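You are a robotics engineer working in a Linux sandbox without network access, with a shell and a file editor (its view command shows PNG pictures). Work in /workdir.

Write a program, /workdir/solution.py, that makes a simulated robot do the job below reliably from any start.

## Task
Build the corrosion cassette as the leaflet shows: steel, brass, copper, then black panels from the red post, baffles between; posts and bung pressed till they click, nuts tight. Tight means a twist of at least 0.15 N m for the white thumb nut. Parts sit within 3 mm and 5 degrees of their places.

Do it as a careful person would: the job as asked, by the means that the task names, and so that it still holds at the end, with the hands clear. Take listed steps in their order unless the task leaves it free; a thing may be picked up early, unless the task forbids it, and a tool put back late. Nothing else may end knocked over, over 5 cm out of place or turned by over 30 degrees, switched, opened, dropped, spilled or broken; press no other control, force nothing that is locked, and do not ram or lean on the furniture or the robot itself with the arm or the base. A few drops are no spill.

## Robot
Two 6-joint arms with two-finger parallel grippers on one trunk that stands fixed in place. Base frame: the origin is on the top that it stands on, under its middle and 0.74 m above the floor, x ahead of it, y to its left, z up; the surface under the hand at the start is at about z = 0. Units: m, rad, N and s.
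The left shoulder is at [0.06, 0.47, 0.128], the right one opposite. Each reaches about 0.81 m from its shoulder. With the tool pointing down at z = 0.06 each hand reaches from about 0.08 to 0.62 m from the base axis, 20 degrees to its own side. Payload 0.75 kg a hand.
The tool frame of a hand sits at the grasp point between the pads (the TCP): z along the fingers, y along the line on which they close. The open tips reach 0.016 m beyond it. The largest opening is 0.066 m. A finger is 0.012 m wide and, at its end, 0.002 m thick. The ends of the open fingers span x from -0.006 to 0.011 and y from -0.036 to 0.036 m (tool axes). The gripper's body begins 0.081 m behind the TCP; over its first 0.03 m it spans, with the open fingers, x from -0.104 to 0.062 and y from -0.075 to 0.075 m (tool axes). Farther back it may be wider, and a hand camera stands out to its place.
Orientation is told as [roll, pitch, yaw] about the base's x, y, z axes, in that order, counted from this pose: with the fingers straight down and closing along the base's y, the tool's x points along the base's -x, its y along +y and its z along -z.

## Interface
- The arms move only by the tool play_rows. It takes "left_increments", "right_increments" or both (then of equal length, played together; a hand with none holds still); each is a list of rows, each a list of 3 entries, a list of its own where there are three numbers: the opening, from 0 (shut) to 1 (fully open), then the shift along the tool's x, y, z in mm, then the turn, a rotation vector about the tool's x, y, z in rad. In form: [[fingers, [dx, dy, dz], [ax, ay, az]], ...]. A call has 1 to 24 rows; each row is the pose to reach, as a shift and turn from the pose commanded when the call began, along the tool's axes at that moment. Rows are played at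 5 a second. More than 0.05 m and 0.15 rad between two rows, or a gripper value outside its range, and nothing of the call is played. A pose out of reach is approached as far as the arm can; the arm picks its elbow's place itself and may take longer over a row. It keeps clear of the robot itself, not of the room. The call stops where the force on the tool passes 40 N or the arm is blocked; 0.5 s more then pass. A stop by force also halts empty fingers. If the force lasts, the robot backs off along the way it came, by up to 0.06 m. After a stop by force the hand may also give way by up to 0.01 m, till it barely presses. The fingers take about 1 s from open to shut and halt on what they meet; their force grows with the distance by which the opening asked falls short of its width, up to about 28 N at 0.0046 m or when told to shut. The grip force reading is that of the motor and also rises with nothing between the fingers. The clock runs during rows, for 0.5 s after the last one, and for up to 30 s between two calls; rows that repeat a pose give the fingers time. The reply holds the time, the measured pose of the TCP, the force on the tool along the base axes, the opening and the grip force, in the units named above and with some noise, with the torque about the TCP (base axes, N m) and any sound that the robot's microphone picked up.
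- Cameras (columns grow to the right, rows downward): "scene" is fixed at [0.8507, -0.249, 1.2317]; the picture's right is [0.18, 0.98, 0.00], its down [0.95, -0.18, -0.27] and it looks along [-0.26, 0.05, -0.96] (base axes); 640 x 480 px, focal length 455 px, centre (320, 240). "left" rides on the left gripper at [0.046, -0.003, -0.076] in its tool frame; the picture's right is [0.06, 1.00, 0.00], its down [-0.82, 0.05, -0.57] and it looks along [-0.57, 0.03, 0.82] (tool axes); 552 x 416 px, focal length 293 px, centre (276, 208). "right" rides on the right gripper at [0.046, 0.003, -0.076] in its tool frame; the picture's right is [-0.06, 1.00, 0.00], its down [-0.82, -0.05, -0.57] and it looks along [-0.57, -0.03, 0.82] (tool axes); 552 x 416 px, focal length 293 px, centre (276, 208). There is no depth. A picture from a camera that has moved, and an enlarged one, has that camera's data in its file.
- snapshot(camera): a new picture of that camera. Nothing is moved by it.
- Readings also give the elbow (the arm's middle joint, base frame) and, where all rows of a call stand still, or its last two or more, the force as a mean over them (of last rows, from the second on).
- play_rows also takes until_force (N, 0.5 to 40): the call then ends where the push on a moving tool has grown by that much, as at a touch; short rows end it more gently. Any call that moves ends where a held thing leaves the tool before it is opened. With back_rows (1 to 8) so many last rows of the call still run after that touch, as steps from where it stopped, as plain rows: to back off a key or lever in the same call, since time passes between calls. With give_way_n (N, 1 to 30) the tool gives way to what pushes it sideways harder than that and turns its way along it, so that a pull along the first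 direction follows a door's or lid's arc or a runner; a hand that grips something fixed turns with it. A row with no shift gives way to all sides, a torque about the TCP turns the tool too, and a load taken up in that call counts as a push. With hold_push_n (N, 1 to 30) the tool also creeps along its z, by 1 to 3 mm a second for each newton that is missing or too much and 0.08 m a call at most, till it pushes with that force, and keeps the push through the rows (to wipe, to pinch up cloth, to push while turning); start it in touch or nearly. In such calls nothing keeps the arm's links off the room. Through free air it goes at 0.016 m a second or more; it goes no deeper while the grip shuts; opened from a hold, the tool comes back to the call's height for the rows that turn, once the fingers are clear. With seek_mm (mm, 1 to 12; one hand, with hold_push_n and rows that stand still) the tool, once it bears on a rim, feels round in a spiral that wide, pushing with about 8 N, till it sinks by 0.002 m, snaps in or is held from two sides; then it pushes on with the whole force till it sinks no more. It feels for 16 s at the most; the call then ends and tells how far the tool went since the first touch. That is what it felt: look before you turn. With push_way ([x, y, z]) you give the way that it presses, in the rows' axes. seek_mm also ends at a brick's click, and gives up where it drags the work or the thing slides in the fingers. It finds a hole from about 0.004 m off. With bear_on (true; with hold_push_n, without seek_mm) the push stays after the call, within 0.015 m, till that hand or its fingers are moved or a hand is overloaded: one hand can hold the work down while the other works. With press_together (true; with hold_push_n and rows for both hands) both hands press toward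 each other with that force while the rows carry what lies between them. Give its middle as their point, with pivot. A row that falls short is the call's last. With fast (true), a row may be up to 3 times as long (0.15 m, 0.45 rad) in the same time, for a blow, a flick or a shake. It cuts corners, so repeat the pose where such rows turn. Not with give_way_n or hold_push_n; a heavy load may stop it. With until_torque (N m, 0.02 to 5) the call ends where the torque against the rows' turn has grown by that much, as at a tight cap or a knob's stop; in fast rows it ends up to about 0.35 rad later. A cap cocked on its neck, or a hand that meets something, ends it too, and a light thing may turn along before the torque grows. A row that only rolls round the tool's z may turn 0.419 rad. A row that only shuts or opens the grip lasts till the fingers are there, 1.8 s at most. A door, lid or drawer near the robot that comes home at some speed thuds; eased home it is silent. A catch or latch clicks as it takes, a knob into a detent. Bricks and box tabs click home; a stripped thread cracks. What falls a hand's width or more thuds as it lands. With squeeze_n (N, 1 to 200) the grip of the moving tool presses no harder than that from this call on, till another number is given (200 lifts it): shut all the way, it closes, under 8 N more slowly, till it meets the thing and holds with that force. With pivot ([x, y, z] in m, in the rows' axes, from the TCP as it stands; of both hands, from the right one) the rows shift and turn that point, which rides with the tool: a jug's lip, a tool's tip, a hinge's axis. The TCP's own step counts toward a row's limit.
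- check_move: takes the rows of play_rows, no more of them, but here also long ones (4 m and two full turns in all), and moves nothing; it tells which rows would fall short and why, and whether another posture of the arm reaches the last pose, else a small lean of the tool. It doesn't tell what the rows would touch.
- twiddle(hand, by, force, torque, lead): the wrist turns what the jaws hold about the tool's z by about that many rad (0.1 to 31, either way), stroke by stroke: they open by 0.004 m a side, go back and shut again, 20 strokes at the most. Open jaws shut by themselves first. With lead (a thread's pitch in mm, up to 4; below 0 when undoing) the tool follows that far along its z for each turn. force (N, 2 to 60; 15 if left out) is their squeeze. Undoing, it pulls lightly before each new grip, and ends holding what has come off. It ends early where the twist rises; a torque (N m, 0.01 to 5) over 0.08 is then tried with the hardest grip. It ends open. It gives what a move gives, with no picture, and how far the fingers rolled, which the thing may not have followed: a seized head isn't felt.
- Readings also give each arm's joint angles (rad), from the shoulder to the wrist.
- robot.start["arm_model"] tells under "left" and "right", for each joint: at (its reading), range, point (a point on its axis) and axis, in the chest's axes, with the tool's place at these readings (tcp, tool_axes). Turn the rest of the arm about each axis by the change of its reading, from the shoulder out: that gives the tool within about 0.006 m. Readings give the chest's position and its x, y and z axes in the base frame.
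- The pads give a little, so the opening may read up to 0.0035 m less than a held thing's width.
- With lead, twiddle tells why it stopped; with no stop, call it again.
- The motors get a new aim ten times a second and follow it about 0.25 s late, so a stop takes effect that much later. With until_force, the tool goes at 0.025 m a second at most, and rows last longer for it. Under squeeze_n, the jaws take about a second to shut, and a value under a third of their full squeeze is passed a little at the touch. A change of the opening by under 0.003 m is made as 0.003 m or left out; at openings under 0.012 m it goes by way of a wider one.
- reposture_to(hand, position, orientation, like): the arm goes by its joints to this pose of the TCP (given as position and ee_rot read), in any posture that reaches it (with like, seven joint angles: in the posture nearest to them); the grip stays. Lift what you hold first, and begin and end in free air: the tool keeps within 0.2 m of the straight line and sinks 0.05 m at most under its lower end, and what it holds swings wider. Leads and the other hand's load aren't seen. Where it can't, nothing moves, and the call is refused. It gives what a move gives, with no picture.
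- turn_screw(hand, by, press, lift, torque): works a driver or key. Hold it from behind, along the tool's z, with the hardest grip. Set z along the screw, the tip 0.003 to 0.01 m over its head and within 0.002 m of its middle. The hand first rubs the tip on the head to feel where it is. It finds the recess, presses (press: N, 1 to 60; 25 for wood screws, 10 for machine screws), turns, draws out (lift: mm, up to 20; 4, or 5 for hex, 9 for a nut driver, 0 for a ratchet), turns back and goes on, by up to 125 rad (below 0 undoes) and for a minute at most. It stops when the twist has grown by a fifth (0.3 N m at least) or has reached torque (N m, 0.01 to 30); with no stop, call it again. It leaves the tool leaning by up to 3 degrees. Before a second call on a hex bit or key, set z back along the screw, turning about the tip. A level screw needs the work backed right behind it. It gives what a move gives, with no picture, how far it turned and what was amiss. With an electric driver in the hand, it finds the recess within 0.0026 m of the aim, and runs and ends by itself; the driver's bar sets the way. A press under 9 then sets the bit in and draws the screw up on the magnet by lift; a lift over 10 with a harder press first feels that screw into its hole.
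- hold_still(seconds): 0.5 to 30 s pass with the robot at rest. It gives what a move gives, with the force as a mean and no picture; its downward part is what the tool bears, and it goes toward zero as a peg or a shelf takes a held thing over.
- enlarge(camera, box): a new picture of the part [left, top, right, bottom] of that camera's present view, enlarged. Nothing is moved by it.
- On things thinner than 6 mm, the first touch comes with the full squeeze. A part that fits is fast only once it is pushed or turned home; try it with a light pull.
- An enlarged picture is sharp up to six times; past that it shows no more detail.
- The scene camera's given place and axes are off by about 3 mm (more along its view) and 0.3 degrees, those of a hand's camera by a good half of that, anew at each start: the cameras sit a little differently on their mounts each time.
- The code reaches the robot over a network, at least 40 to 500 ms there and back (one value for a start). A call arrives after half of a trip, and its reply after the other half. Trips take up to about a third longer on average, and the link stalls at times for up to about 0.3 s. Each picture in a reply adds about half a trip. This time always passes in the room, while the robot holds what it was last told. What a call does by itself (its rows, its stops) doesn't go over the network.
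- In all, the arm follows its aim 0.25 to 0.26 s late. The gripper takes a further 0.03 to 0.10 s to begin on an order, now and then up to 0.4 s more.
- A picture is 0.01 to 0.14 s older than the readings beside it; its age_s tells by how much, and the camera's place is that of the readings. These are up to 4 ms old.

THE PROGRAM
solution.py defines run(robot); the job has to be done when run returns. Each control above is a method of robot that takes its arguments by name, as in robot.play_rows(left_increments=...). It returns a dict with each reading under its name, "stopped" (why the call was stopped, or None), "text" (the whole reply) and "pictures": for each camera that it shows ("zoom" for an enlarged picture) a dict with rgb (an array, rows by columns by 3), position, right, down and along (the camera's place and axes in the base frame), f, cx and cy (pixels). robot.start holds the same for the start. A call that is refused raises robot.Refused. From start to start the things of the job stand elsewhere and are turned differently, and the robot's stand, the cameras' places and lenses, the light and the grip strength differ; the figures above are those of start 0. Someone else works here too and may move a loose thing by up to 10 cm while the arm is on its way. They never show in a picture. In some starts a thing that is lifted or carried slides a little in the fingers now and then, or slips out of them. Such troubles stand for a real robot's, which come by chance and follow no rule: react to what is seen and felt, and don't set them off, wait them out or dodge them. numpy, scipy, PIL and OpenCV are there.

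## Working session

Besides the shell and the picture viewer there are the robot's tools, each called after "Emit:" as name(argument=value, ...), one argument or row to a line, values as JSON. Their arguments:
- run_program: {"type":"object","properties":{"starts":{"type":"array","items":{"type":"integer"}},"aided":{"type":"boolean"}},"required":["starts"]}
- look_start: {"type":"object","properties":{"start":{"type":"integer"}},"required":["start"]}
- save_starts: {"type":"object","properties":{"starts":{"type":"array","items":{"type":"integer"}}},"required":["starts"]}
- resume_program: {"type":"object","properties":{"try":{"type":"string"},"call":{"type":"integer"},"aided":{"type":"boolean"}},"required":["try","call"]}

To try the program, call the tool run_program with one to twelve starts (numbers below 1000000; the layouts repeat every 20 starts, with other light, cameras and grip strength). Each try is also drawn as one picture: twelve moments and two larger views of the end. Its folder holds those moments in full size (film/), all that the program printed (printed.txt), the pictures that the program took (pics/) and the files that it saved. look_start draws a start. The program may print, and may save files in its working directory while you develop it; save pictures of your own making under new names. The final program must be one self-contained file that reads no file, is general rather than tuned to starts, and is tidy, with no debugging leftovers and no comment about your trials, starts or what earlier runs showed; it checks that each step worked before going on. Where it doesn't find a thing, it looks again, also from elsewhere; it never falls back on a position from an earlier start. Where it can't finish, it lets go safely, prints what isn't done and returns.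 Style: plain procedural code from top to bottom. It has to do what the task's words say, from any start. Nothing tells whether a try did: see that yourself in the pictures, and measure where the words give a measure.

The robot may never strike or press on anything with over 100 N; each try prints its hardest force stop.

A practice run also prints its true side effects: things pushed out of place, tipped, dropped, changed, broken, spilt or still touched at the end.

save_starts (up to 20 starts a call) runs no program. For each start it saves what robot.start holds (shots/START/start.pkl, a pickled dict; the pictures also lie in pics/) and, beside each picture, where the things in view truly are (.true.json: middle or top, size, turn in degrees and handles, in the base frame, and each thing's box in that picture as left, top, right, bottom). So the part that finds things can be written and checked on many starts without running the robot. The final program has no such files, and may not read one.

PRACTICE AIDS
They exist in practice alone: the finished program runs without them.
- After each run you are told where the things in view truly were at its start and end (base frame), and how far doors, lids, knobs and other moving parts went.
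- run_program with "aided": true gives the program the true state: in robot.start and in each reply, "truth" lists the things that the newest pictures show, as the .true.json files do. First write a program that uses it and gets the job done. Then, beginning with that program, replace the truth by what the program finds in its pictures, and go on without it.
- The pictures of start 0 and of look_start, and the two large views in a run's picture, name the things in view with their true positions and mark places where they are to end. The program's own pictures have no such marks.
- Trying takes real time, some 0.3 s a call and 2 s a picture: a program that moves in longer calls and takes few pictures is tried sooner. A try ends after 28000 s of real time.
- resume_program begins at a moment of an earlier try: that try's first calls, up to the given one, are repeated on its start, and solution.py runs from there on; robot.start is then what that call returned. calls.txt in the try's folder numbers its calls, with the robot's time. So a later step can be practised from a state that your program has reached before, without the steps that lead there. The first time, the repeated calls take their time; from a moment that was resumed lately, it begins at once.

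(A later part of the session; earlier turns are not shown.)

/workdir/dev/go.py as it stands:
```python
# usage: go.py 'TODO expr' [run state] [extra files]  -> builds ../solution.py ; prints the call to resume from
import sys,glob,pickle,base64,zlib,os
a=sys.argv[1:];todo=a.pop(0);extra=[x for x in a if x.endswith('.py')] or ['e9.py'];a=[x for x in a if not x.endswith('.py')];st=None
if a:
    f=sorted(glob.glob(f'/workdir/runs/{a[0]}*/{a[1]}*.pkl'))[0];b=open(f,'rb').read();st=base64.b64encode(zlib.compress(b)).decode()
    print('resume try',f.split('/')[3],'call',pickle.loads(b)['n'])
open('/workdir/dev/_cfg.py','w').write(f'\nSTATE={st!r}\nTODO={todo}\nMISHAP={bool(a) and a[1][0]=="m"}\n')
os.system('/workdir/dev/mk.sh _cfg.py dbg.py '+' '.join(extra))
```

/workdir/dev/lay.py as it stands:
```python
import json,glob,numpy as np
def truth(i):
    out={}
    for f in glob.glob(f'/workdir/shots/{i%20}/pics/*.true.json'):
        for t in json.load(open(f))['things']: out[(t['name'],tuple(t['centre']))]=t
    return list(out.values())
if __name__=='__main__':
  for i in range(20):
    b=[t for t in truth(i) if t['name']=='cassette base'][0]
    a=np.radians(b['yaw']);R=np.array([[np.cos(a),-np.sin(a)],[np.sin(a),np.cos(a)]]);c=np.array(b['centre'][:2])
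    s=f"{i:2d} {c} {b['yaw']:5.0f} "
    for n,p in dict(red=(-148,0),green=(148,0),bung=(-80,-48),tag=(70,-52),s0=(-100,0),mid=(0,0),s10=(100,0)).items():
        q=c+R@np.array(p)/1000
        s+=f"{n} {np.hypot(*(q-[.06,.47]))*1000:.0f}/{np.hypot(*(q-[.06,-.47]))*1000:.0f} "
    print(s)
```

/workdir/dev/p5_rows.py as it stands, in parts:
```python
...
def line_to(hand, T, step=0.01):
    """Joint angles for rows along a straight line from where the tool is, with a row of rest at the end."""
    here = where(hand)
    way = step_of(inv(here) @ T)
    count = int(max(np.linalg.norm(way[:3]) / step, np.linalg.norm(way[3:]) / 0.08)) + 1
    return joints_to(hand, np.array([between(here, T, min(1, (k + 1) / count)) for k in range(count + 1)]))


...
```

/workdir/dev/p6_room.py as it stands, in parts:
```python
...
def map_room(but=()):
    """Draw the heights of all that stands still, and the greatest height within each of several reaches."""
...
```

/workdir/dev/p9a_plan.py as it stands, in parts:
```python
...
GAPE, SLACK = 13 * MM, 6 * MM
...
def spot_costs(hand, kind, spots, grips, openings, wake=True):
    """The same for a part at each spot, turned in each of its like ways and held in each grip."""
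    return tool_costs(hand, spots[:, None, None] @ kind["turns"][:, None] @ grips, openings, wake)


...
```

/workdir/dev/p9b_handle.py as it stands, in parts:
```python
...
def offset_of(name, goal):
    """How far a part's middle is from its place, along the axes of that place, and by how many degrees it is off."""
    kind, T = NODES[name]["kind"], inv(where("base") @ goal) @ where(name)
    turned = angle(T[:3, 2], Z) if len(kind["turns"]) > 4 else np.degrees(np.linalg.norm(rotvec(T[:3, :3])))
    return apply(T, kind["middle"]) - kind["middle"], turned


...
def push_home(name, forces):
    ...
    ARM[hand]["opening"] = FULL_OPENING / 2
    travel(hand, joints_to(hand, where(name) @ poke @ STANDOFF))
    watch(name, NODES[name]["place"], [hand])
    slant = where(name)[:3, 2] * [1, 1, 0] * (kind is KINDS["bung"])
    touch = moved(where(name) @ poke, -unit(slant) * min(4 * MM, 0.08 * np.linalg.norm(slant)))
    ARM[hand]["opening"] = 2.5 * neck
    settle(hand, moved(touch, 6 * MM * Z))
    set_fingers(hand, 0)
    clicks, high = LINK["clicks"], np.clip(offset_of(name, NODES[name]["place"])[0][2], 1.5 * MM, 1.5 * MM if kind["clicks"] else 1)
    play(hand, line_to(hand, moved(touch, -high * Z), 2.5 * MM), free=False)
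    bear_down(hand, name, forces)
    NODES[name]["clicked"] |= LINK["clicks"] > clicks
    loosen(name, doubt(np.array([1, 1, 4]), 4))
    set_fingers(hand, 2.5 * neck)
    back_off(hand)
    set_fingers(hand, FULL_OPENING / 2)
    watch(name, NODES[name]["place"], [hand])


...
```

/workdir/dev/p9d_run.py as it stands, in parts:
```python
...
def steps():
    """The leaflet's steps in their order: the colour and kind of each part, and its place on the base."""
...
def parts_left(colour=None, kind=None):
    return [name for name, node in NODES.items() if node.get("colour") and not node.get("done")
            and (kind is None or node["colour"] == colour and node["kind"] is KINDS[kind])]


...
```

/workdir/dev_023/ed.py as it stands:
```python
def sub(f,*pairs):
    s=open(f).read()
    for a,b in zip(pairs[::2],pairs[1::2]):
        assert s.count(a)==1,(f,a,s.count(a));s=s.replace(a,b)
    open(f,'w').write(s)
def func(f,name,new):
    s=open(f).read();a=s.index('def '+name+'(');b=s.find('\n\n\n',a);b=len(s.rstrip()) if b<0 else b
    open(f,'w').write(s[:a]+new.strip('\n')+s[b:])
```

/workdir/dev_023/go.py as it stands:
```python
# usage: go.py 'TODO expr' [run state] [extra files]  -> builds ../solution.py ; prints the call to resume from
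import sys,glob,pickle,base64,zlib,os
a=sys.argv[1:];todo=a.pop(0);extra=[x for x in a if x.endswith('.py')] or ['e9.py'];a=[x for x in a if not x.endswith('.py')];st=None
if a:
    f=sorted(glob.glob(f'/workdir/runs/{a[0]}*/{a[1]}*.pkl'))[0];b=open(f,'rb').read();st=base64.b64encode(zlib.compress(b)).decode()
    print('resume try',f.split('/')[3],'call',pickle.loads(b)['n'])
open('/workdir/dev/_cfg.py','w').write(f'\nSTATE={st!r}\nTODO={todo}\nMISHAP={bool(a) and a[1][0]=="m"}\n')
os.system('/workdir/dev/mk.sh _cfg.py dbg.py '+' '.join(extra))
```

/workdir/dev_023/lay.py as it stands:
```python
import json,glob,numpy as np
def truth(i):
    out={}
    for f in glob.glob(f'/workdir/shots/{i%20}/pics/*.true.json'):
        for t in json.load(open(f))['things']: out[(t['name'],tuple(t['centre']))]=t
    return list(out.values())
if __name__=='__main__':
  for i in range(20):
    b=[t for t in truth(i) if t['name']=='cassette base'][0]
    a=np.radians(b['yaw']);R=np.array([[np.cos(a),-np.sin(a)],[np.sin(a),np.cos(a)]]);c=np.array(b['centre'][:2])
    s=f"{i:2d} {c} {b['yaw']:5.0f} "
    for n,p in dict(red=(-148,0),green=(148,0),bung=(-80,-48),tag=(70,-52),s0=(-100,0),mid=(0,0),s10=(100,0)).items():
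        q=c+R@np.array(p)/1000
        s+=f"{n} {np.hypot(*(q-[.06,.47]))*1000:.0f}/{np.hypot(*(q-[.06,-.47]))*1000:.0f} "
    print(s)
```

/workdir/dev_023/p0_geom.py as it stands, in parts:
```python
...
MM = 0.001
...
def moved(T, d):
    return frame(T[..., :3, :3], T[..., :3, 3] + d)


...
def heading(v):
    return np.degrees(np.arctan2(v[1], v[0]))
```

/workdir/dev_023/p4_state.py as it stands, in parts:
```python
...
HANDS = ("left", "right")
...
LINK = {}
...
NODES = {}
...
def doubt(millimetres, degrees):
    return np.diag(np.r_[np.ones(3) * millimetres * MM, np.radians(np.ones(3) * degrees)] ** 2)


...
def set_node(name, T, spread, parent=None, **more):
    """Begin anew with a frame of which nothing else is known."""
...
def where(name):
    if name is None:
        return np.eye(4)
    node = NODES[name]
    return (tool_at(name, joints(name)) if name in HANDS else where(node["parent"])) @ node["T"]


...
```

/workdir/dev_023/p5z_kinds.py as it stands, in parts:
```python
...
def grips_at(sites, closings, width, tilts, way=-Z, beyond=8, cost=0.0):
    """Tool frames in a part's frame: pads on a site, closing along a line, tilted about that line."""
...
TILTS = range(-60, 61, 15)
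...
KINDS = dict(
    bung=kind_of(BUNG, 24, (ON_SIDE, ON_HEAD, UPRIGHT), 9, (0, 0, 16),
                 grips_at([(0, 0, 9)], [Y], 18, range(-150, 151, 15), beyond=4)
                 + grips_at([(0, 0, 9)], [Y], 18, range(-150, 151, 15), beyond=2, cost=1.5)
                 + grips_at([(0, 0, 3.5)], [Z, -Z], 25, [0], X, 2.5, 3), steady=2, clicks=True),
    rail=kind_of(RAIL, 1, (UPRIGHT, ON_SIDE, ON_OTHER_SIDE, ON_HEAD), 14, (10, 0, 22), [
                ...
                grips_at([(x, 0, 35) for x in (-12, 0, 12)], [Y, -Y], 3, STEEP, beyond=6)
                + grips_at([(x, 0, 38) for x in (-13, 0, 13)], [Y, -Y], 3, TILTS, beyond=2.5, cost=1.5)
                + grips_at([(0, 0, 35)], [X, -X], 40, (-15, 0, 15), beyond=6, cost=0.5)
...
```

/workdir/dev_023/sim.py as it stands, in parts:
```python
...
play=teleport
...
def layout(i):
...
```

```bash
cd /workdir/dev; cat > t34.py <<'EOF'
import sys
src=open('sim.py').read().split("if __name__=='__main__':")[0]
exec(src)
kind=KINDS['tag']
cands=[];lab=[]
for sx in (-15,-12,-6,0,6,12,15):
  for sz,b in ((35,6),(37,4),(38,2.5)):
    for y in (Y,-Y):
      for t in np.arange(-90,91,7.5):
        cands+=grips_at([(sx,0,sz)],[y],3,[t],beyond=b);lab.append(('f',sx,sz,b,int(y[1]),t))
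for sz,b in ((35,6),(37,4)):
  for y in (X,-X):
    for t in np.arange(-45,46,7.5):
        cands+=grips_at([(0,0,sz)],[y],40,[t],beyond=b);lab.append(('e',0,sz,b,int(y[0]),t))
Gs,Ws,Cs=(np.array(c) for c in zip(*cands))
res={}
for i in range(20):
    layout(i)
    for k,st in enumerate(steps()[:-1]):
        set_node(parts_left(*st[:2])[0],st[2],doubt(.3,.3),'base',done=True)
    goal=steps()[-1][2];map_room(['tag'])
    G=moved(where('base')@goal,kind['drop']*Z)
    print('L',i,'goal',np.round(G[:3,3],3),round(heading(G[:3,0])))
    for hand in HANDS:
        put=spot_costs(hand,kind,G[None],Gs,Ws+SLACK,False).min((0,1))+Cs
        pick=spot_costs(hand,kind,where('tag')[None],Gs,Ws+GAPE).min((0,1))
        res[i,hand]=put,pick
        print('   ',hand[0],*[f"{lab[g]} {put[g]:.1f}+{pick[g]:.0f}" for g in np.argsort(put)[:3] if np.isfinite(put[g])])
import pickle;pickle.dump((lab,res),open('/tmp/tag.pkl','wb'))
EOF
python3 t34.py | sed 's/np.float64//g'
```

```text
L 0 goal [0.55 0.05 0.03] 85
    l ('f', 15, 38, 2.5, -1, (-75.0)) 8.4+inf ('f', 15, 37, 4, -1, (-75.0)) 8.4+inf ('f', 15, 38, 2.5, -1, (-82.5)) 8.4+inf
    r ('f', -15, 38, 2.5, 1, (-52.5)) 13.2+0
L 1 goal [ 0.58 -0.07  0.03] 65
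    l
    r ('f', 0, 38, 2.5, 1, (-37.5)) 3.3+0 ('f', -12, 37, 4, 1, (-30.0)) 3.6+0 ('f', -15, 37, 4, 1, (-30.0)) 3.6+0
L 2 goal [ 0.5  -0.08  0.03] 94
    l ('f', 15, 38, 2.5, -1, (-82.5)) 8.1+inf ('f', 15, 37, 4, -1, (-82.5)) 8.1+inf ('f', 15, 38, 2.5, -1, (-75.0)) 8.2+inf
    r ('f', -15, 38, 2.5, 1, (-22.5)) 2.0+0 ('f', 0, 38, 2.5, -1, (30.0)) 2.1+0 ('f', -6, 38, 2.5, -1, (22.5)) 2.1+0
L 3 goal [ 0.49 -0.1   0.03] 80
    l
    r ('f', -15, 38, 2.5, 1, (-22.5)) 1.1+0 ('f', -6, 38, 2.5, -1, (22.5)) 1.1+0 ('f', -12, 38, 2.5, 1, (-22.5)) 1.1+0
L 4 goal [0.51 0.09 0.03] 110
    l ('f', 12, 37, 4, 1, (22.5)) 1.1+inf ('f', 12, 38, 2.5, 1, (22.5)) 1.1+inf ('f', 15, 35, 6, -1, (-22.5)) 1.1+inf
    r
L 5 goal [0.5  0.14 0.03] 109
    l ('f', 12, 38, 2.5, -1, (-15.0)) 1.0+inf ('f', 15, 35, 6, -1, (-15.0)) 1.0+inf ('f', 12, 38, 2.5, 1, (15.0)) 1.0+inf
    r
L 6 goal [0.48 0.06 0.03] 81
    l ('f', 6, 38, 2.5, -1, (-30.0)) 1.9+inf ('f', 15, 35, 6, -1, (-22.5)) 2.0+inf ('f', 15, 37, 4, -1, (-22.5)) 2.0+inf
    r ('f', -15, 38, 2.5, 1, (-37.5)) 5.2+0 ('f', -15, 38, 2.5, 1, (-45.0)) 5.8+0 ('f', -12, 38, 2.5, 1, (-45.0)) 5.9+0
L 7 goal [0.5  0.08 0.03] 88
    l ('f', 6, 38, 2.5, -1, (-30.0)) 1.6+inf ('f', 15, 35, 6, -1, (-22.5)) 1.8+inf ('f', 15, 37, 4, -1, (-22.5)) 1.8+inf
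    r ('f', -15, 38, 2.5, 1, (-45.0)) 10.9+0 ('f', -15, 37, 4, 1, (-45.0)) 14.8+0 ('f', -15, 35, 6, 1, (-45.0)) 15.1+0
L 8 goal [0.56 0.05 0.03] 88
    l ('f', 15, 38, 2.5, -1, (-75.0)) 8.5+inf ('f', 15, 37, 4, -1, (-75.0)) 8.6+inf ('f', 15, 38, 2.5, -1, (-82.5)) 8.8+inf
    r
L 9 goal [0.54 0.05 0.03] 90
    l ('f', 6, 38, 2.5, -1, (-30.0)) 4.1+inf ('f', 15, 37, 4, -1, (-30.0)) 4.3+inf ('f', 15, 38, 2.5, -1, (-30.0)) 4.3+inf
    r ('f', -15, 38, 2.5, 1, (-52.5)) 14.6+0
L 10 goal [0.49 0.01 0.03] 94
    l ('f', 6, 38, 2.5, -1, (-30.0)) 2.3+inf ('f', 6, 37, 4, -1, (-30.0)) 2.8+inf ('f', 15, 37, 4, -1, (-30.0)) 3.1+inf
    r ('f', -15, 38, 2.5, 1, (-37.5)) 5.3+0 ('f', 0, 38, 2.5, 1, (-37.5)) 5.6+0 ('f', -15, 38, 2.5, 1, (-45.0)) 6.0+0
L 11 goal [0.51 0.04 0.03] 91
    l ('f', 6, 38, 2.5, -1, (-30.0)) 2.2+inf ('f', 6, 37, 4, -1, (-30.0)) 2.8+inf ('f', -12, 37, 4, -1, (-30.0)) 3.0+inf
    r ('f', -15, 38, 2.5, 1, (-45.0)) 7.2+0 ('f', -12, 38, 2.5, 1, (-45.0)) 7.4+0 ('f', -12, 37, 4, 1, (-45.0)) 8.1+0
L 12 goal [0.54 0.09 0.03] 109
    l ('f', 6, 38, 2.5, -1, (-30.0)) 1.3+inf ('f', 15, 35, 6, -1, (-22.5)) 1.7+inf ('f', 15, 37, 4, -1, (-22.5)) 1.7+inf
    r
L 13 goal [0.55 0.1  0.03] 89
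    l ('f', 6, 38, 2.5, -1, (-30.0)) 3.5+inf ('f', 15, 37, 4, -1, (-30.0)) 3.8+inf ('f', 6, 37, 4, -1, (-30.0)) 3.8+inf
    r
L 14 goal [0.49 0.09 0.03] 110
    l ('f', 15, 35, 6, 1, (15.0)) 1.0+inf ('f', 15, 37, 4, 1, (15.0)) 1.0+inf ('f', 15, 38, 2.5, 1, (15.0)) 1.0+inf
    r
L 15 goal [ 0.49 -0.    0.03] 101
    l ('f', 6, 38, 2.5, -1, (-30.0)) 2.4+inf ('f', 6, 37, 4, -1, (-30.0)) 2.8+inf ('f', 15, 38, 2.5, -1, (-30.0)) 3.0+inf
    r ('f', 0, 38, 2.5, 1, (-37.5)) 5.4+0 ('f', -15, 38, 2.5, 1, (-45.0)) 6.2+0 ('f', -15, 38, 2.5, 1, (-37.5)) 6.2+0
L 16 goal [ 0.51 -0.03  0.03] 80
    l ('f', 15, 38, 2.5, -1, (-75.0)) 9.5+inf ('f', 15, 37, 4, -1, (-75.0)) 9.6+inf ('f', 15, 38, 2.5, -1, (-82.5)) 9.9+inf
    r ('f', 0, 38, 2.5, -1, (30.0)) 2.4+0 ('f', 0, 38, 2.5, 1, (-37.5)) 2.8+0 ('f', -12, 37, 4, 1, (-30.0)) 2.9+0
L 17 goal [0.51 0.09 0.03] 91
    l ('f', 6, 38, 2.5, -1, (-30.0)) 1.4+inf ('f', 15, 35, 6, -1, (-22.5)) 1.7+inf ('f', 15, 37, 4, -1, (-22.5)) 1.7+inf
    r
L 18 goal [0.48 0.02 0.03] 85
    l ('f', 6, 38, 2.5, -1, (-30.0)) 2.2+inf ('f', -12, 37, 4, -1, (-30.0)) 2.6+inf ('f', 6, 37, 4, -1, (-30.0)) 2.6+inf
    r ('f', 0, 38, 2.5, 1, (-37.5)) 3.4+0 ('f', 0, 38, 2.5, -1, (30.0)) 3.7+0 ('f', -15, 38, 2.5, 1, (-37.5)) 4.0+0
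L 19 goal [0.55 0.09 0.03] 90
    l ('f', 6, 38, 2.5, -1, (-30.0)) 3.4+inf ('f', 15, 37, 4, -1, (-30.0)) 3.7+inf ('f', 15, 38, 2.5, -1, (-30.0)) 3.8+inf
    r
```

```bash
cd /workdir/dev; python3 - <<'EOF'
exec(open('ed.py').read())
sub('p5z_kinds.py','''+ grips_at([(x, 0, 38) for x in (-13, 0, 13)], [Y, -Y], 3, TILTS, beyond=2.5, cost=1.5)''','''+ grips_at([(x, 0, 37.5) for x in (-15, -5, 5, 15)], [Y, -Y], 3, np.arange(-75, 76, 7.5), beyond=3.5, cost=1)''')
sub('p9b_handle.py','''    clicks, high = LINK["clicks"], np.clip(offset_of(name, NODES[name]["place"])[0][2], 1.5 * MM, 1.5 * MM if kind["clicks"] else 1)
    play(hand, line_to(hand, moved(touch, -high * Z), 2.5 * MM), free=False)
''','''    clicks, high = LINK["clicks"], 0 if kind["clicks"] else offset_of(name, NODES[name]["place"])[0][2]
    play(hand, line_to(hand, moved(touch, -max(high, 1.5 * MM) * Z), 2.5 * MM), free=False)
''')
EOF
(python3 sim.py 0,8,1,2,3,4,5,6,7,9 tag &  python3 sim.py 10,11,12,13,14,15,16,17,18,19 tag; wait)
```

```text
L10 tag[6]R38>38  7 s
L0 tag[12]R15L56>75  8 s
L8 tag[13]R15L57>75  2 s
L11 tag[8]R30L34>30  3 s
L1 tag[5]R30>30  1 s
L12 tag[7]R45L38>23  2 s
L2 tag[3]R22>22  1 s
L3 tag[1]R15>15  1 s
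L13 tag[9]R30L36>30  2 s
L4 tag[6]R45L38>23  2 s
L14 tag[6]R45L57>22  2 s
L5 tag[6]R45L30>23  2 s
L15 tag[7]R38>38  1 s
L16 tag[4]R30>30  1 s
L6 tag[7]R45L34>23  2 s
L7 tag[7]R45L38>23  2 s
L17 tag[7]R45L61>22  3 s
L9 tag[9]R30L34>30  2 s
L18 tag[5]R30>30b.6  1 s
L19 tag[9]R30L25>30  2 s
```

```bash
cd /workdir/dev; cat u.py t32.py dbg.py; ls ../runs | tr '\n' ' '; grep -n -i -B12 -A25 "left the tool\|slipped" ../runs/021_start100/log.txt | cut -c1-220 | head -120
```

```text
import glob,pickle,types,sys
from PIL import Image
from scipy.optimize import least_squares
for _f in sorted(glob.glob('/workdir/dev/p[0-9]*.py')): exec(compile(open(_f).read(),_f,'exec'))
np.set_printoptions(linewidth=200,suppress=True,precision=2)
def load(run):
    f=sorted(glob.glob(f'/workdir/runs/{run}*/log.pkl'))[0]
    D=pickle.load(open(f,'rb'));begin(types.SimpleNamespace(start=D['start'])) if D['start'] else shot(int(f.split('start')[-1].split('/')[0].split('_')[0])%20);return D['log']
def pic(e):
    p=dict(list(e['pics'].values())[0])
    if p['rgb'].ndim<3: p['rgb']=cv2.imdecode(p['rgb'],1)[:,:,::-1].copy()
    return p
def vw(e): return view_of(pic(e),e['where'][e['args']['camera']+' lens'])
def sheet(ims,name='a',cols=3,scale=1):
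    ims=[cv2.resize(i,None,fx=scale,fy=scale,interpolation=cv2.INTER_AREA if scale<1 else cv2.INTER_CUBIC) if scale!=1 else i for i in ims]
    h=max(i.shape[0] for i in ims);w=max(i.shape[1] for i in ims)
    W=np.zeros((h*((len(ims)+cols-1)//cols),w*cols,3),np.uint8)
    for k,i in enumerate(ims):
        W[h*(k//cols):h*(k//cols)+i.shape[0],w*(k%cols):w*(k%cols)+i.shape[1]]=i
    Image.fromarray(W).save('/workdir/pics/'+name+'.png')
def overlay(view,things,screens=(),scale=1,col=(255,0,255),im=None):
    if im is None: im=cv2.resize(view['rgb'],None,fx=scale,fy=scale,interpolation=cv2.INTER_CUBIC).copy()
    pts,_=visible_edges(view,things,screens,4000)
    for u in project(view,pts):
        cv2.circle(im,tuple(np.rint((u+0.5)*scale-0.5).astype(int).tolist()),0 if scale<2 else 1,col,-1)
    return im
def label(im,t):
    im=np.ascontiguousarray(im);cv2.putText(im,str(t),(4,16),0,.5,(0,0,0),3);cv2.putText(im,str(t),(4,16),0,.5,(255,255,0),1);return im
def plot(series,name='a',w=700,h=200,cols=2):
    ims=[]
    for title,ys in series:
        im=np.full((h,w,3),255,np.uint8);lo=min(np.min(y) for y in ys);hi=max(np.max(y) for y in ys)+1e-9
        for y,c in zip(ys,[(255,0,0),(0,0,255),(0,160,0),(0,0,0)]):
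            P=np.c_[np.linspace(5,w-5,len(y)),h-5-(np.array(y)-lo)/(hi-lo)*(h-25)].astype(np.int32)
            cv2.polylines(im,[P],False,c,1,cv2.LINE_AA)
            for p in P: cv2.circle(im,tuple(p.tolist()),2,c,-1)
        cv2.putText(im,f'{title} [{lo:.1f},{hi:.1f}]',(5,14),0,.5,(0,0,0));cv2.rectangle(im,(0,0),(w-1,h-1),(0,0,0));ims.append(im)
    sheet(ims,name,cols)
def scatter(series,name='a',w=420,h=300,cols=3):
    ims=[]
    for title,x,y in series:
        im=np.full((h,w,3),255,np.uint8);x=np.array(x);y=np.array(y)
        for a,b in zip(x,y): cv2.circle(im,(int(5+(a-x.min())/(np.ptp(x)+1e-9)*(w-10)),int(h-5-(b-y.min())/(np.ptp(y)+1e-9)*(h-25))),2,(200,0,0),-1)
        cv2.putText(im,f'{title} x[{x.min():.1f},{x.max():.1f}] y[{y.min():.1f},{y.max():.1f}]',(5,14),0,.45,(0,0,0));cv2.rectangle(im,(0,0),(w-1,h-1),(0,0,0));ims.append(im)
    sheet(ims,name,cols)
def shot(i): 
    s=pickle.load(open(f'/workdir/shots/{i}/start.pkl','rb'));begin(types.SimpleNamespace(start=s));return s
def surv(i):
    D=pickle.load(open(sorted(glob.glob(f'/workdir/runs/*_start{i}/survey.pkl'))[-1],'rb'))
    begin(types.SimpleNamespace(start=D['start']));take_readings(D['last'])
    v=dict(rgb=cv2.imdecode(D['rgb'],1)[:,:,::-1].copy(),f=D['f'],centre=D['centre'],T=D['T'],camera='scene',creep=np.eye(4));balance(v);return v
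def area(v,w=900):
    c=crop(v,WORK_AREA)['rgb'];return cv2.resize(c,None,fx=w/c.shape[1],fy=w/c.shape[1],interpolation=cv2.INTER_AREA)
DEBUG=True
def form_of(n):
    w=n.split()
    return dict(base=BASE,rack=RACK,board=BOARD,leaflet=LEAFLET).get(n) or (KINDS[w[0]] if w[0] in KINDS else KINDS[w[-1]])['form']
def show(L,ids,cols=3,scale=1,prior=False,name='a'):
    ims=[]
    for k in ids:
        e=L[k];v=vw(e);v['T']=np.eye(4);im=v['rgb'].copy()
        for f in e['fits']:
            if f['name'] in HANDS: continue
            if prior: im=overlay(v,[(form_of(f['name']),f['rel']@inv(frame_of(f['step'])))],col=(0,255,255),im=im)
            im=overlay(v,[(form_of(f['name']),f['rel'])],im=im)
        if scale!=1: im=cv2.resize(im,None,fx=scale,fy=scale,interpolation=cv2.INTER_AREA)
        ims.append(label(im,f"{k} {e['args']['camera']} "+' '.join(f"{f['name']}:{f['share']:.2f}" for f in e['fits'][:3])))
    sheet(ims,name,cols)
def pics_in(L,a=0,b=10**9): return [e['n'] for e in L if e['pics'] and e['name'] in('snapshot','enlarge') and a<=e['n']<=b]
def at_call(run,state,L=None,k=None):
    """belief of a saved state, with the frames and arms as they were at call k"""
    S=pickle.load(open(sorted(glob.glob(f'/workdir/runs/{run}*/{state}*.pkl'))[0],'rb'))
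    NODES.clear();NODES.update(S['nodes']);BELIEF['P']=S['P'];ARM.update(S['arm'])
    for n,v in NODES.items():
        if n in('base','rack','board','leaflet'): v['form']=form_of(n)
        elif 'colour' in v: w=n.split();v['kind']=KINDS[w[0]] if w[0] in KINDS else KINDS[w[-1]];v['form']=v['kind']['form']
    if k:
        e=L[k]
        for h in HANDS: ARM[h].update(e['arm'][h]);NODES[h+' joints']['offsets']=e['offsets'][h]
        for h in HANDS:
            if ARM[h]['holds']: NODES[ARM[h]['holds']]['parent']=h
        for n in e['where']:
            if n not in HANDS and 'lens' not in n: NODES[n]['T']=inv(where(NODES[n]['parent']))@e['where'][n]
    map_room()
exec(open('u.py').read())
for run in sys.argv[1:]:
    L=load(run);last={};out=[]
    for e in L:
        if 'arm' not in e: continue
        for h in HANDS:
            n=e['arm'][h]['holds']
            if not n: last.pop(h,None);continue
            if e['pics'] and e['args'].get('camera')==h:
                for f in e['fits']:
                    if f['name']==n and f['share']>0.6:
                        T=inv(e['where'][h])@e['where'][h+' lens']@f['rel']
                        if h in last and last[h][0]==n:
                            B=last[h][1];d=np.linalg.norm(apply(inv(B),PADS)-apply(inv(T),PADS))*1e3;a=angle(B[:3,2],T[:3,2])
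                            if (d>2.5 or a>4) and 'bung' not in n and 'nut' not in n: out.append(f"{last[h][2]}->{e['n']} {n} {d:.1f}mm {a:.1f}deg")
                        last[h]=(n,T,e['n'])
    print(run,'; '.join(out))
    print('   texts',{(e['r'].get('stopped') or '')[20:70] for e in L if 'r' in e},{str(e['r'].get('heard')) for e in L if 'r' in e})


# ---- dev logging
import pickle, time, copy, traceback
LOG=[];TXT=[];T0=time.time()
def say(*a):
    TXT.append(f'[{len(LOG)}] '+' '.join(str(np.round(x,2).tolist()) if isinstance(x,(np.ndarray,float,np.floating)) else str(x) for x in a))
_call=call
def call(control,**a):
    r=_call(control,**a)
    e=dict(name=control,args=a,r={k:v for k,v in r.items() if k!='pictures'},n=len(LOG),last={k:v for k,v in LINK['reply'].items() if k not in('pictures','text','truth')},fits=[])
    e['pics']={k:{**p,'rgb':cv2.imencode('.jpg',p['rgb'][:,:,::-1],[1,93])[1]} for k,p in r.get('pictures',{}).items()} or None
    e['arm']={h:{k:copy.copy(ARM[h][k]) for k in('q','aim','lag','lead','opening','holds','width')} for h in HANDS}
    e['where']={k:where(k) for k in NODES if 'joints' not in k};e['known']=[k for k in NODES if NODES[k].get('known')]
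    e['offsets']={h:NODES[h+' joints']['offsets'] for h in HANDS}
    LOG.append(e)
    if r.get('stopped'): say('STOP',r['stopped'])
    if 'heard' in r.get('text',''): say('SOUND',[l for l in r['text'].split('\n') if 'heard' in l])
    return r
_try_fit=try_fit
def try_fit(name,view,*a,**k):
    f=_try_fit(name,view,*a,**k)
    if LOG and LOG[-1]['pics']: LOG[-1]['fits'].append(dict(name=name,rel=inv(view['T'])@f['T'],share=f['share'],count=f['count'],step=f['step'],info=f['information']))
    return f
_measure=measure;TAKEN=[];_believe=believe
def believe(found,*a):
    TAKEN.append(found);_believe(found,*a)
def measure(name,view,*a,**k):
    TAKEN.clear();n0=len(LOG[-1]['fits']);r=_measure(name,view,*a,**k)
    if LOG[-1]['fits'] and r is not None:
        f=TAKEN[0] if TAKEN else LOG[-1]['fits'][n0]
        if TAKEN and f['share']!=LOG[-1]['fits'][n0]['share']: say('  STRAY from',LOG[-1]['fits'][n0]['share'])
        LOG[-1]['fits'][n0:]=[g for g in LOG[-1]['fits'][n0:] if g['share']==f['share']][:1]
        say('  fit',view['camera'],name,r,f['share'],f['count'],np.round(f['step'][:3]*1e3,1),np.round(np.degrees(f['step'][3:]),1))
    return r
def save():
    open('log.txt','w').write('\n'.join(TXT)+'\n');pickle.dump(dict(log=LOG,start=LINK['robot'].start if not STATE else None),open('log.pkl','wb'))
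def snap_state(name='state'):
    keep=lambda d:{k:v for k,v in d.items() if k not in('kind','form')}
    pickle.dump(dict(n=len(LOG),nodes={k:keep(v) for k,v in NODES.items()},P=BELIEF['P'],arm=ARM,reply={k:v for k,v in LINK['reply'].items() if k not in('pictures','truth')},first={k:dict({a:b for a,b in v.items() if a!='rgb'},shape=v['rgb'].shape) for k,v in LINK['first pictures'].items()}),open(name+'.pkl','wb'))
def restore(robot):
    import base64,zlib
    S=pickle.loads(zlib.decompress(base64.b64decode(STATE)))
    LINK.update({'robot':robot,'first pictures':{k:dict(v,rgb=np.zeros(v['shape'],np.uint8)) for k,v in S['first'].items()},'reply':S['reply'],'clicks':0})
    NODES.clear();NODES.update(S['nodes']);BELIEF['P']=S['P'];ARM.update(S['arm'])
    for n,v in NODES.items():
        w=n.split()
        if n in('base','rack','board','leaflet'): v['form']=dict(base=BASE,rack=RACK,board=BOARD,leaflet=LEAFLET)[n]
        elif 'colour' in v: v['kind']=KINDS[w[0]] if w[0] in KINDS else KINDS[w[-1]];v['form']=v['kind']['form']
    LOG.extend(dict(pics=None,name='old',n=k,fits=[]) for k in range(S['n']))
    call('hold_still',seconds=0.5);map_room()
002_start0 003_start0 004_start0 004_start9 005_start9 006_start12 006_start9 007_start9 008_start9 009_start9 010_start0 010_start1 010_start2 010_start3 010_start4 010_start5 010_start6 010_start7 010_start8 010_start9 011_start0 011_start3 012_start3 013_start9 014_start9 015_start9 016_start9 017_start9 018_start9 019_start9 020_start9 021_start100 021_start102 021_start105 021_start109 022_start100 022_start102 022_start105 022_start109 023_start121 023_start125 023_start131 023_start139 1327-[1653]   fit right keeper True 0.91 188 [0.1, -0.1, 0.3] [-0.0, 0.1, 0.0]
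1328-[1653]   fit right nut 2 True 0.78 271 [-0.0, -0.0, 0.1] [-0.1, -0.0, -0.0]
1329-[1656] STOP stopped in row 5 (right hand): the torque grew by the amount asked; the commanded pose is now the measured one
1330-[1656]   sweep 710 530 -0.15 2.7
1331-[1659]   fit right base True 0.93 227 [-0.0, 0.0, -0.2] [-0.1, 0.1, -0.1]
1332-[1659]   fit right keeper True 0.93 188 [0.1, -0.0, 0.2] [0.0, 0.0, 0.0]
1333-[1659]   fit right nut 2 True 0.81 267 [-0.0, 0.1, 0.0] [-0.0, -0.1, 0.0]
1334-[1665] STOP stopped in row 5 (right hand): the torque grew by the amount asked; the commanded pose is now the measured one
1335-[1665]   sweep 710 530 -0.19 2.6
1336-[1668]   fit right base True 0.92 232 [0.3, -0.1, -0.1] [-0.0, -0.1, -0.0]
1337-[1668]   fit right keeper True 0.92 186 [0.2, -0.0, 0.3] [0.1, -0.0, -0.0]
1338-[1668]   fit right nut 2 True 0.81 263 [-0.0, 0.0, 0.0] [0.0, 0.1, 0.0]
1339:[1672] STOP stopped in row 3 (right hand): the held thing left the tool; the commanded pose is now the measured one
1340-[1672]   sweep 710 530 -0.02 2.6
1341-[1676]   fit right base False 0.36 163 [-16.1, 22.8, 8.6] [0.5, -0.3, 7.6]
1342-[1676]   fit right keeper True 0.83 137 [-8.3, -22.9, 21.7] [12.5, 0.3, 4.7]
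1343-[1676]   fit right nut 2 False 0.51 219 [3.9, 9.8, 0.9] [0.1, 4.7, 0.1]
1344-[1676] TROUBLE the nut 2 is not on its stud
1345-[1676] > take_stock_again
1346-[1688]   fit scene base False 0.36 350 [-2.9, -10.1, -5.7] [1.0, -0.3, 0.6]
1347-[1688]   fit scene board True 0.93 350 [0.2, 0.1, 0.1] [0.1, -0.0, -0.0]
1348-[1688]   fit scene rack True 0.9 350 [-7.8, 0.4, -1.0] [0.3, -1.8, 1.5]
1349-[1688]   fit scene base True 0.9 350 [0.1, 0.1, -0.0] [-0.1, -0.0, 0.0]
1350-[1688]   fit scene tag True 0.98 49 [0.9, -0.2, 0.1] [0.0, -0.0, -0.1]
1351-[1688]   fit scene nut 1 True 0.97 115 [-0.1, 0.1, 0.3] [-0.2, -0.3, -0.0]
1352-[1688]   fit scene nut 2 True 0.94 90 [-0.4, 1.3, 0.0] [-0.8, 0.2, 0.1]
1353-[1688] STEP 17 white nut t 2471.2 real 3546
1354-[1688] > screw_down nut 2 
1355-[1688] stroke right 30 670 630
1356-[1690]   fit right base True 0.86 215 [-0.1, 0.8, 0.0] [-0.1, -0.1, -0.0]
1357-[1690]   fit right keeper True 0.89 144 [-15.1, 3.5, -5.4] [-2.7, 4.0, -5.9]
1358-[1690]   fit right nut 2 True 0.83 285 [0.0, -0.1, -0.6] [1.2, 0.2, 0.0]
1359-[1695] STOP stopped in row 4 (right hand): the torque grew by the amount asked; the commanded pose is now the measured one
1360-[1695]   sweep 670 630 -0.12 1.1
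1361-[1698]   fit right base True 0.95 231 [-0.1, -0.7, -0.9] [-0.3, 0.2, -0.2]
1362-[1698]   fit right keeper True 0.88 49 [0.5, 0.5, -0.8] [-0.0, -0.4, -0.1]
1363-[1698]   fit right nut 2 True 0.89 239 [0.0, 0.5, -0.4] [-0.1, -0.3, 0.0]
1364-[1700] > twist_taken right nut 2   22
```

```bash
cd /workdir/dev; python3 go.py None; (nohup python3 sim.py 0,1,2,3,4,5,6,7,8,9,10,11,12,13,14,15,16,17,18,19 > s3.txt 2>&1 &)
```

```text
(no output)
```

Emit:
run_program(
  starts=[140,148,159,143],
)

```text
start 140: the program ran to its end; ended at 655 s after 437 calls; force stops 0; side effects: none; picture: runs/024_start140/film.png
truly, at the start (base frame, m): cassette base middle [0.49, -0.013, 0.016], turned 85.0 degrees; slotted rail middle [0.582, 0.216, 0.017], turned 178.0 degrees; slotted rail middle [0.515, 0.274, 0.017], turned 180.0 degrees; steel panel middle [0.55, -0.279, 0.036], turned 90.0 degrees; steel panel middle [0.625, -0.321, 0.036], turned 90.0 degrees; white baffle middle [0.475, -0.363, 0.036], turned 90.0 degrees; brass panel middle [0.625, -0.237, 0.036], turned 90.0 degrees; brass panel middle [0.475, -0.321, 0.036], turned 90.0 degrees; white baffle middle [0.55, -0.363, 0.036], turned 90.0 degrees; copper panel middle [0.625, -0.363, 0.036], turned 90.0 degrees; copper panel middle [0.55, -0.237, 0.036], turned 90.0 degrees; white baffle middle [0.475, -0.279, 0.036], turned 90.0 degrees; anodised panel middle [0.625, -0.279, 0.036], turned 90.0 degrees; anodised panel middle [0.55, -0.321, 0.036], turned 90.0 degrees; keeper bar middle [0.516, 0.32, 0.02], turned 180.0 degrees; purple lot tag middle [0.398, -0.27, 0.027], turned 90.0 degrees
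truly, at the end (base frame, m): cassette base middle [0.49, -0.013, 0.016], turned 85.0 degrees; slotted rail middle [0.466, -0.011, 0.029], turned 85.0 degrees; slotted rail middle [0.514, -0.015, 0.029], turned -95.0 degrees; steel panel middle [0.482, -0.113, 0.056], turned 85.0 degrees; steel panel middle [0.484, -0.093, 0.056], turned 85.0 degrees; white baffle middle [0.475, -0.363, 0.036], turned 90.0 degrees; brass panel middle [0.487, -0.053, 0.056], turned 85.0 degrees; brass panel middle [0.464, -0.321, 0.036], turned 89.0 degrees; white baffle middle [0.55, -0.363, 0.036], turned 90.0 degrees; copper panel middle [0.625, -0.363, 0.036], turned 90.0 degrees; copper panel middle [0.55, -0.237, 0.036], turned 90.0 degrees; white baffle middle [0.486, -0.073, 0.056], turned 85.0 degrees; anodised panel middle [0.625, -0.279, 0.036], turned 90.0 degrees; anodised panel middle [0.55, -0.321, 0.036], turned 90.0 degrees; keeper bar middle [0.516, 0.32, 0.02], turned 180.0 degrees; purple lot tag middle [0.398, -0.27, 0.027], turned 90.0 degrees
Stopped, as no brass panel is to be seen. Not done: brass panel, white panel, copper panel, copper panel, white panel, black panel, black panel, red post, green post, grey keeper, white nut, white nut, purple tag

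start 148: the program ran to its end; ended at 3604 s after 1922 calls; force stops 6, the hardest at 40 N; side effects: none; picture: runs/024_start148/film.png
truly, at the start (base frame, m): cassette base middle [0.511, -0.017, 0.016], turned 88.0 degrees; slotted rail middle [0.388, 0.127, 0.015], turned 101.0 degrees; slotted rail middle [0.515, 0.274, 0.017], turned 180.0 degrees; steel panel middle [0.543, -0.284, 0.036], turned 91.0 degrees; steel panel middle [0.619, -0.324, 0.036], turned 91.0 degrees; white baffle middle [0.47, -0.369, 0.036], turned 91.0 degrees; brass panel middle [0.617, -0.24, 0.036], turned 91.0 degrees; brass panel middle [0.469, -0.327, 0.036], turned 91.0 degrees; white baffle middle [0.545, -0.368, 0.036], turned 91.0 degrees; copper panel middle [0.62, -0.366, 0.036], turned 91.0 degrees; copper panel middle [0.542, -0.242, 0.036], turned 91.0 degrees; white baffle middle [0.468, -0.285, 0.036], turned 91.0 degrees; anodised panel middle [0.618, -0.282, 0.036], turned 91.0 degrees; anodised panel middle [0.544, -0.326, 0.036], turned 91.0 degrees; keeper bar middle [0.516, 0.32, 0.02], turned 180.0 degrees; purple lot tag middle [0.391, -0.278, 0.027], turned 91.0 degrees
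truly, at the end (base frame, m): cassette base middle [0.511, -0.023, 0.016], turned 87.0 degrees; slotted rail middle [0.535, -0.024, 0.029], turned -93.0 degrees; slotted rail middle [0.487, -0.022, 0.029], turned 87.0 degrees; steel panel middle [0.507, -0.123, 0.056], turned 87.0 degrees; steel panel middle [0.508, -0.103, 0.056], turned 87.0 degrees; white baffle middle [0.512, -0.023, 0.056], turned 87.0 degrees; brass panel middle [0.511, -0.043, 0.056], turned 87.0 degrees; brass panel middle [0.509, -0.063, 0.056], turned 87.0 degrees; white baffle middle [0.514, 0.037, 0.056], turned -93.0 degrees; copper panel middle [0.514, 0.017, 0.056], turned -93.0 degrees; copper panel middle [0.513, -0.003, 0.056], turned 87.0 degrees; white baffle middle [0.508, -0.083, 0.056], turned 87.0 degrees; anodised panel middle [0.516, 0.077, 0.056], turned -93.0 degrees; anodised panel middle [0.516, 0.057, 0.056], turned -93.0 degrees; keeper bar middle [0.511, -0.024, 0.093], turned 87.0 degrees; purple lot tag middle [0.567, 0.045, 0.039], turned 87.0 degrees
1221 trouble: the tag does not go into its place
1347 trouble: the tag does not go into its place
1474 trouble: the tag does not go into its place
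1612 trouble: the tag does not go into its place
1729 trouble: the tag does not go into its place
1851 trouble: the tag does not go into its place
The cassette is built.

start 159: the program ran to its end; ended at 927 s after 599 calls; force stops 0; side effects: none; picture: runs/024_start159/film.png
truly, at the start (base frame, m): cassette base middle [0.499, 0.02, 0.016], turned 90.0 degrees; slotted rail middle [0.643, 0.067, 0.011], turned -86.0 degrees; slotted rail middle [0.515, 0.274, 0.017], turned 180.0 degrees; steel panel middle [0.55, -0.279, 0.036], turned 90.0 degrees; steel panel middle [0.625, -0.321, 0.036], turned 90.0 degrees; white baffle middle [0.475, -0.363, 0.036], turned 90.0 degrees; brass panel middle [0.625, -0.237, 0.036], turned 90.0 degrees; brass panel middle [0.475, -0.321, 0.036], turned 90.0 degrees; white baffle middle [0.55, -0.363, 0.036], turned 90.0 degrees; copper panel middle [0.625, -0.363, 0.036], turned 90.0 degrees; copper panel middle [0.55, -0.237, 0.036], turned 90.0 degrees; white baffle middle [0.475, -0.279, 0.036], turned 90.0 degrees; anodised panel middle [0.625, -0.279, 0.036], turned 90.0 degrees; anodised panel middle [0.55, -0.321, 0.036], turned 90.0 degrees; keeper bar middle [0.516, 0.32, 0.02], turned 180.0 degrees; purple lot tag middle [0.398, -0.27, 0.027], turned 90.0 degrees
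truly, at the end (base frame, m): cassette base middle [0.5, 0.02, 0.016], turned 90.0 degrees; slotted rail middle [0.476, 0.02, 0.029], turned 90.0 degrees; slotted rail middle [0.524, 0.02, 0.029], turned -90.0 degrees; steel panel middle [0.501, -0.059, 0.056], turned 90.0 degrees; steel panel middle [0.501, -0.08, 0.056], turned 90.0 degrees; white baffle middle [0.501, 0.02, 0.056], turned 90.0 degrees; brass panel middle [0.5, 0.0, 0.056], turned 90.0 degrees; brass panel middle [0.5, -0.02, 0.056], turned 90.0 degrees; white baffle middle [0.55, -0.363, 0.036], turned 90.0 degrees; copper panel middle [0.605, -0.363, 0.036], turned 91.0 degrees; copper panel middle [0.5, 0.04, 0.056], turned -91.0 degrees; white baffle middle [0.5, -0.04, 0.056], turned 90.0 degrees; anodised panel middle [0.625, -0.279, 0.036], turned 90.0 degrees; anodised panel middle [0.55, -0.321, 0.036], turned 90.0 degrees; keeper bar middle [0.516, 0.32, 0.02], turned 180.0 degrees; purple lot tag middle [0.398, -0.27, 0.027], turned 90.0 degrees
Stopped, as no copper panel is to be seen. Not done: copper panel, white panel, black panel, black panel, red post, green post, grey keeper, white nut, white nut, purple tag

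start 143: the program ran to its end; ended at 2122 s after 1024 calls; force stops 0; side effects: none; picture: runs/024_start143/film.png
truly, at the start (base frame, m): cassette base middle [0.429, -0.165, 0.016], turned 80.0 degrees; slotted rail middle [0.595, -0.157, 0.011], turned -111.0 degrees; slotted rail middle [0.466, 0.123, 0.017], turned 179.0 degrees; steel panel middle [0.489, -0.438, 0.036], turned 89.0 degrees; steel panel middle [0.564, -0.481, 0.036], turned 89.0 degrees; white baffle middle [0.413, -0.52, 0.036], turned 89.0 degrees; brass panel middle [0.565, -0.397, 0.036], turned 89.0 degrees; brass panel middle [0.414, -0.478, 0.036], turned 89.0 degrees; white baffle middle [0.488, -0.522, 0.036], turned 89.0 degrees; copper panel middle [0.563, -0.523, 0.036], turned 89.0 degrees; copper panel middle [0.49, -0.396, 0.036], turned 89.0 degrees; white baffle middle [0.414, -0.436, 0.036], turned 89.0 degrees; anodised panel middle [0.564, -0.439, 0.036], turned 89.0 degrees; anodised panel middle [0.489, -0.48, 0.036], turned 89.0 degrees; keeper bar middle [0.467, 0.169, 0.02], turned 179.0 degrees; purple lot tag middle [0.338, -0.426, 0.027], turned 89.0 degrees
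truly, at the end (base frame, m): cassette base middle [0.429, -0.165, 0.016], turned 80.0 degrees; slotted rail middle [0.405, -0.16, 0.029], turned 80.0 degrees; slotted rail middle [0.453, -0.168, 0.029], turned -100.0 degrees; steel panel middle [0.412, -0.263, 0.056], turned 80.0 degrees; steel panel middle [0.415, -0.243, 0.056], turned 80.0 degrees; white baffle middle [0.419, -0.224, 0.056], turned 80.0 degrees; brass panel middle [0.426, -0.184, 0.056], turned 80.0 degrees; brass panel middle [0.422, -0.204, 0.056], turned 80.0 degrees; white baffle middle [0.428, -0.164, 0.056], turned -100.0 degrees; copper panel middle [0.436, -0.125, 0.056], turned 80.0 degrees; copper panel middle [0.431, -0.144, 0.056], turned -100.0 degrees; white baffle middle [0.44, -0.105, 0.056], turned -100.0 degrees; anodised panel middle [0.443, -0.085, 0.056], turned 80.0 degrees; anodised panel middle [0.446, -0.066, 0.056], turned 80.0 degrees; keeper bar middle [0.428, -0.165, 0.093], turned 80.0 degrees; purple lot tag middle [0.493, -0.106, 0.039], turned 81.0 degrees
The cassette is built.
```

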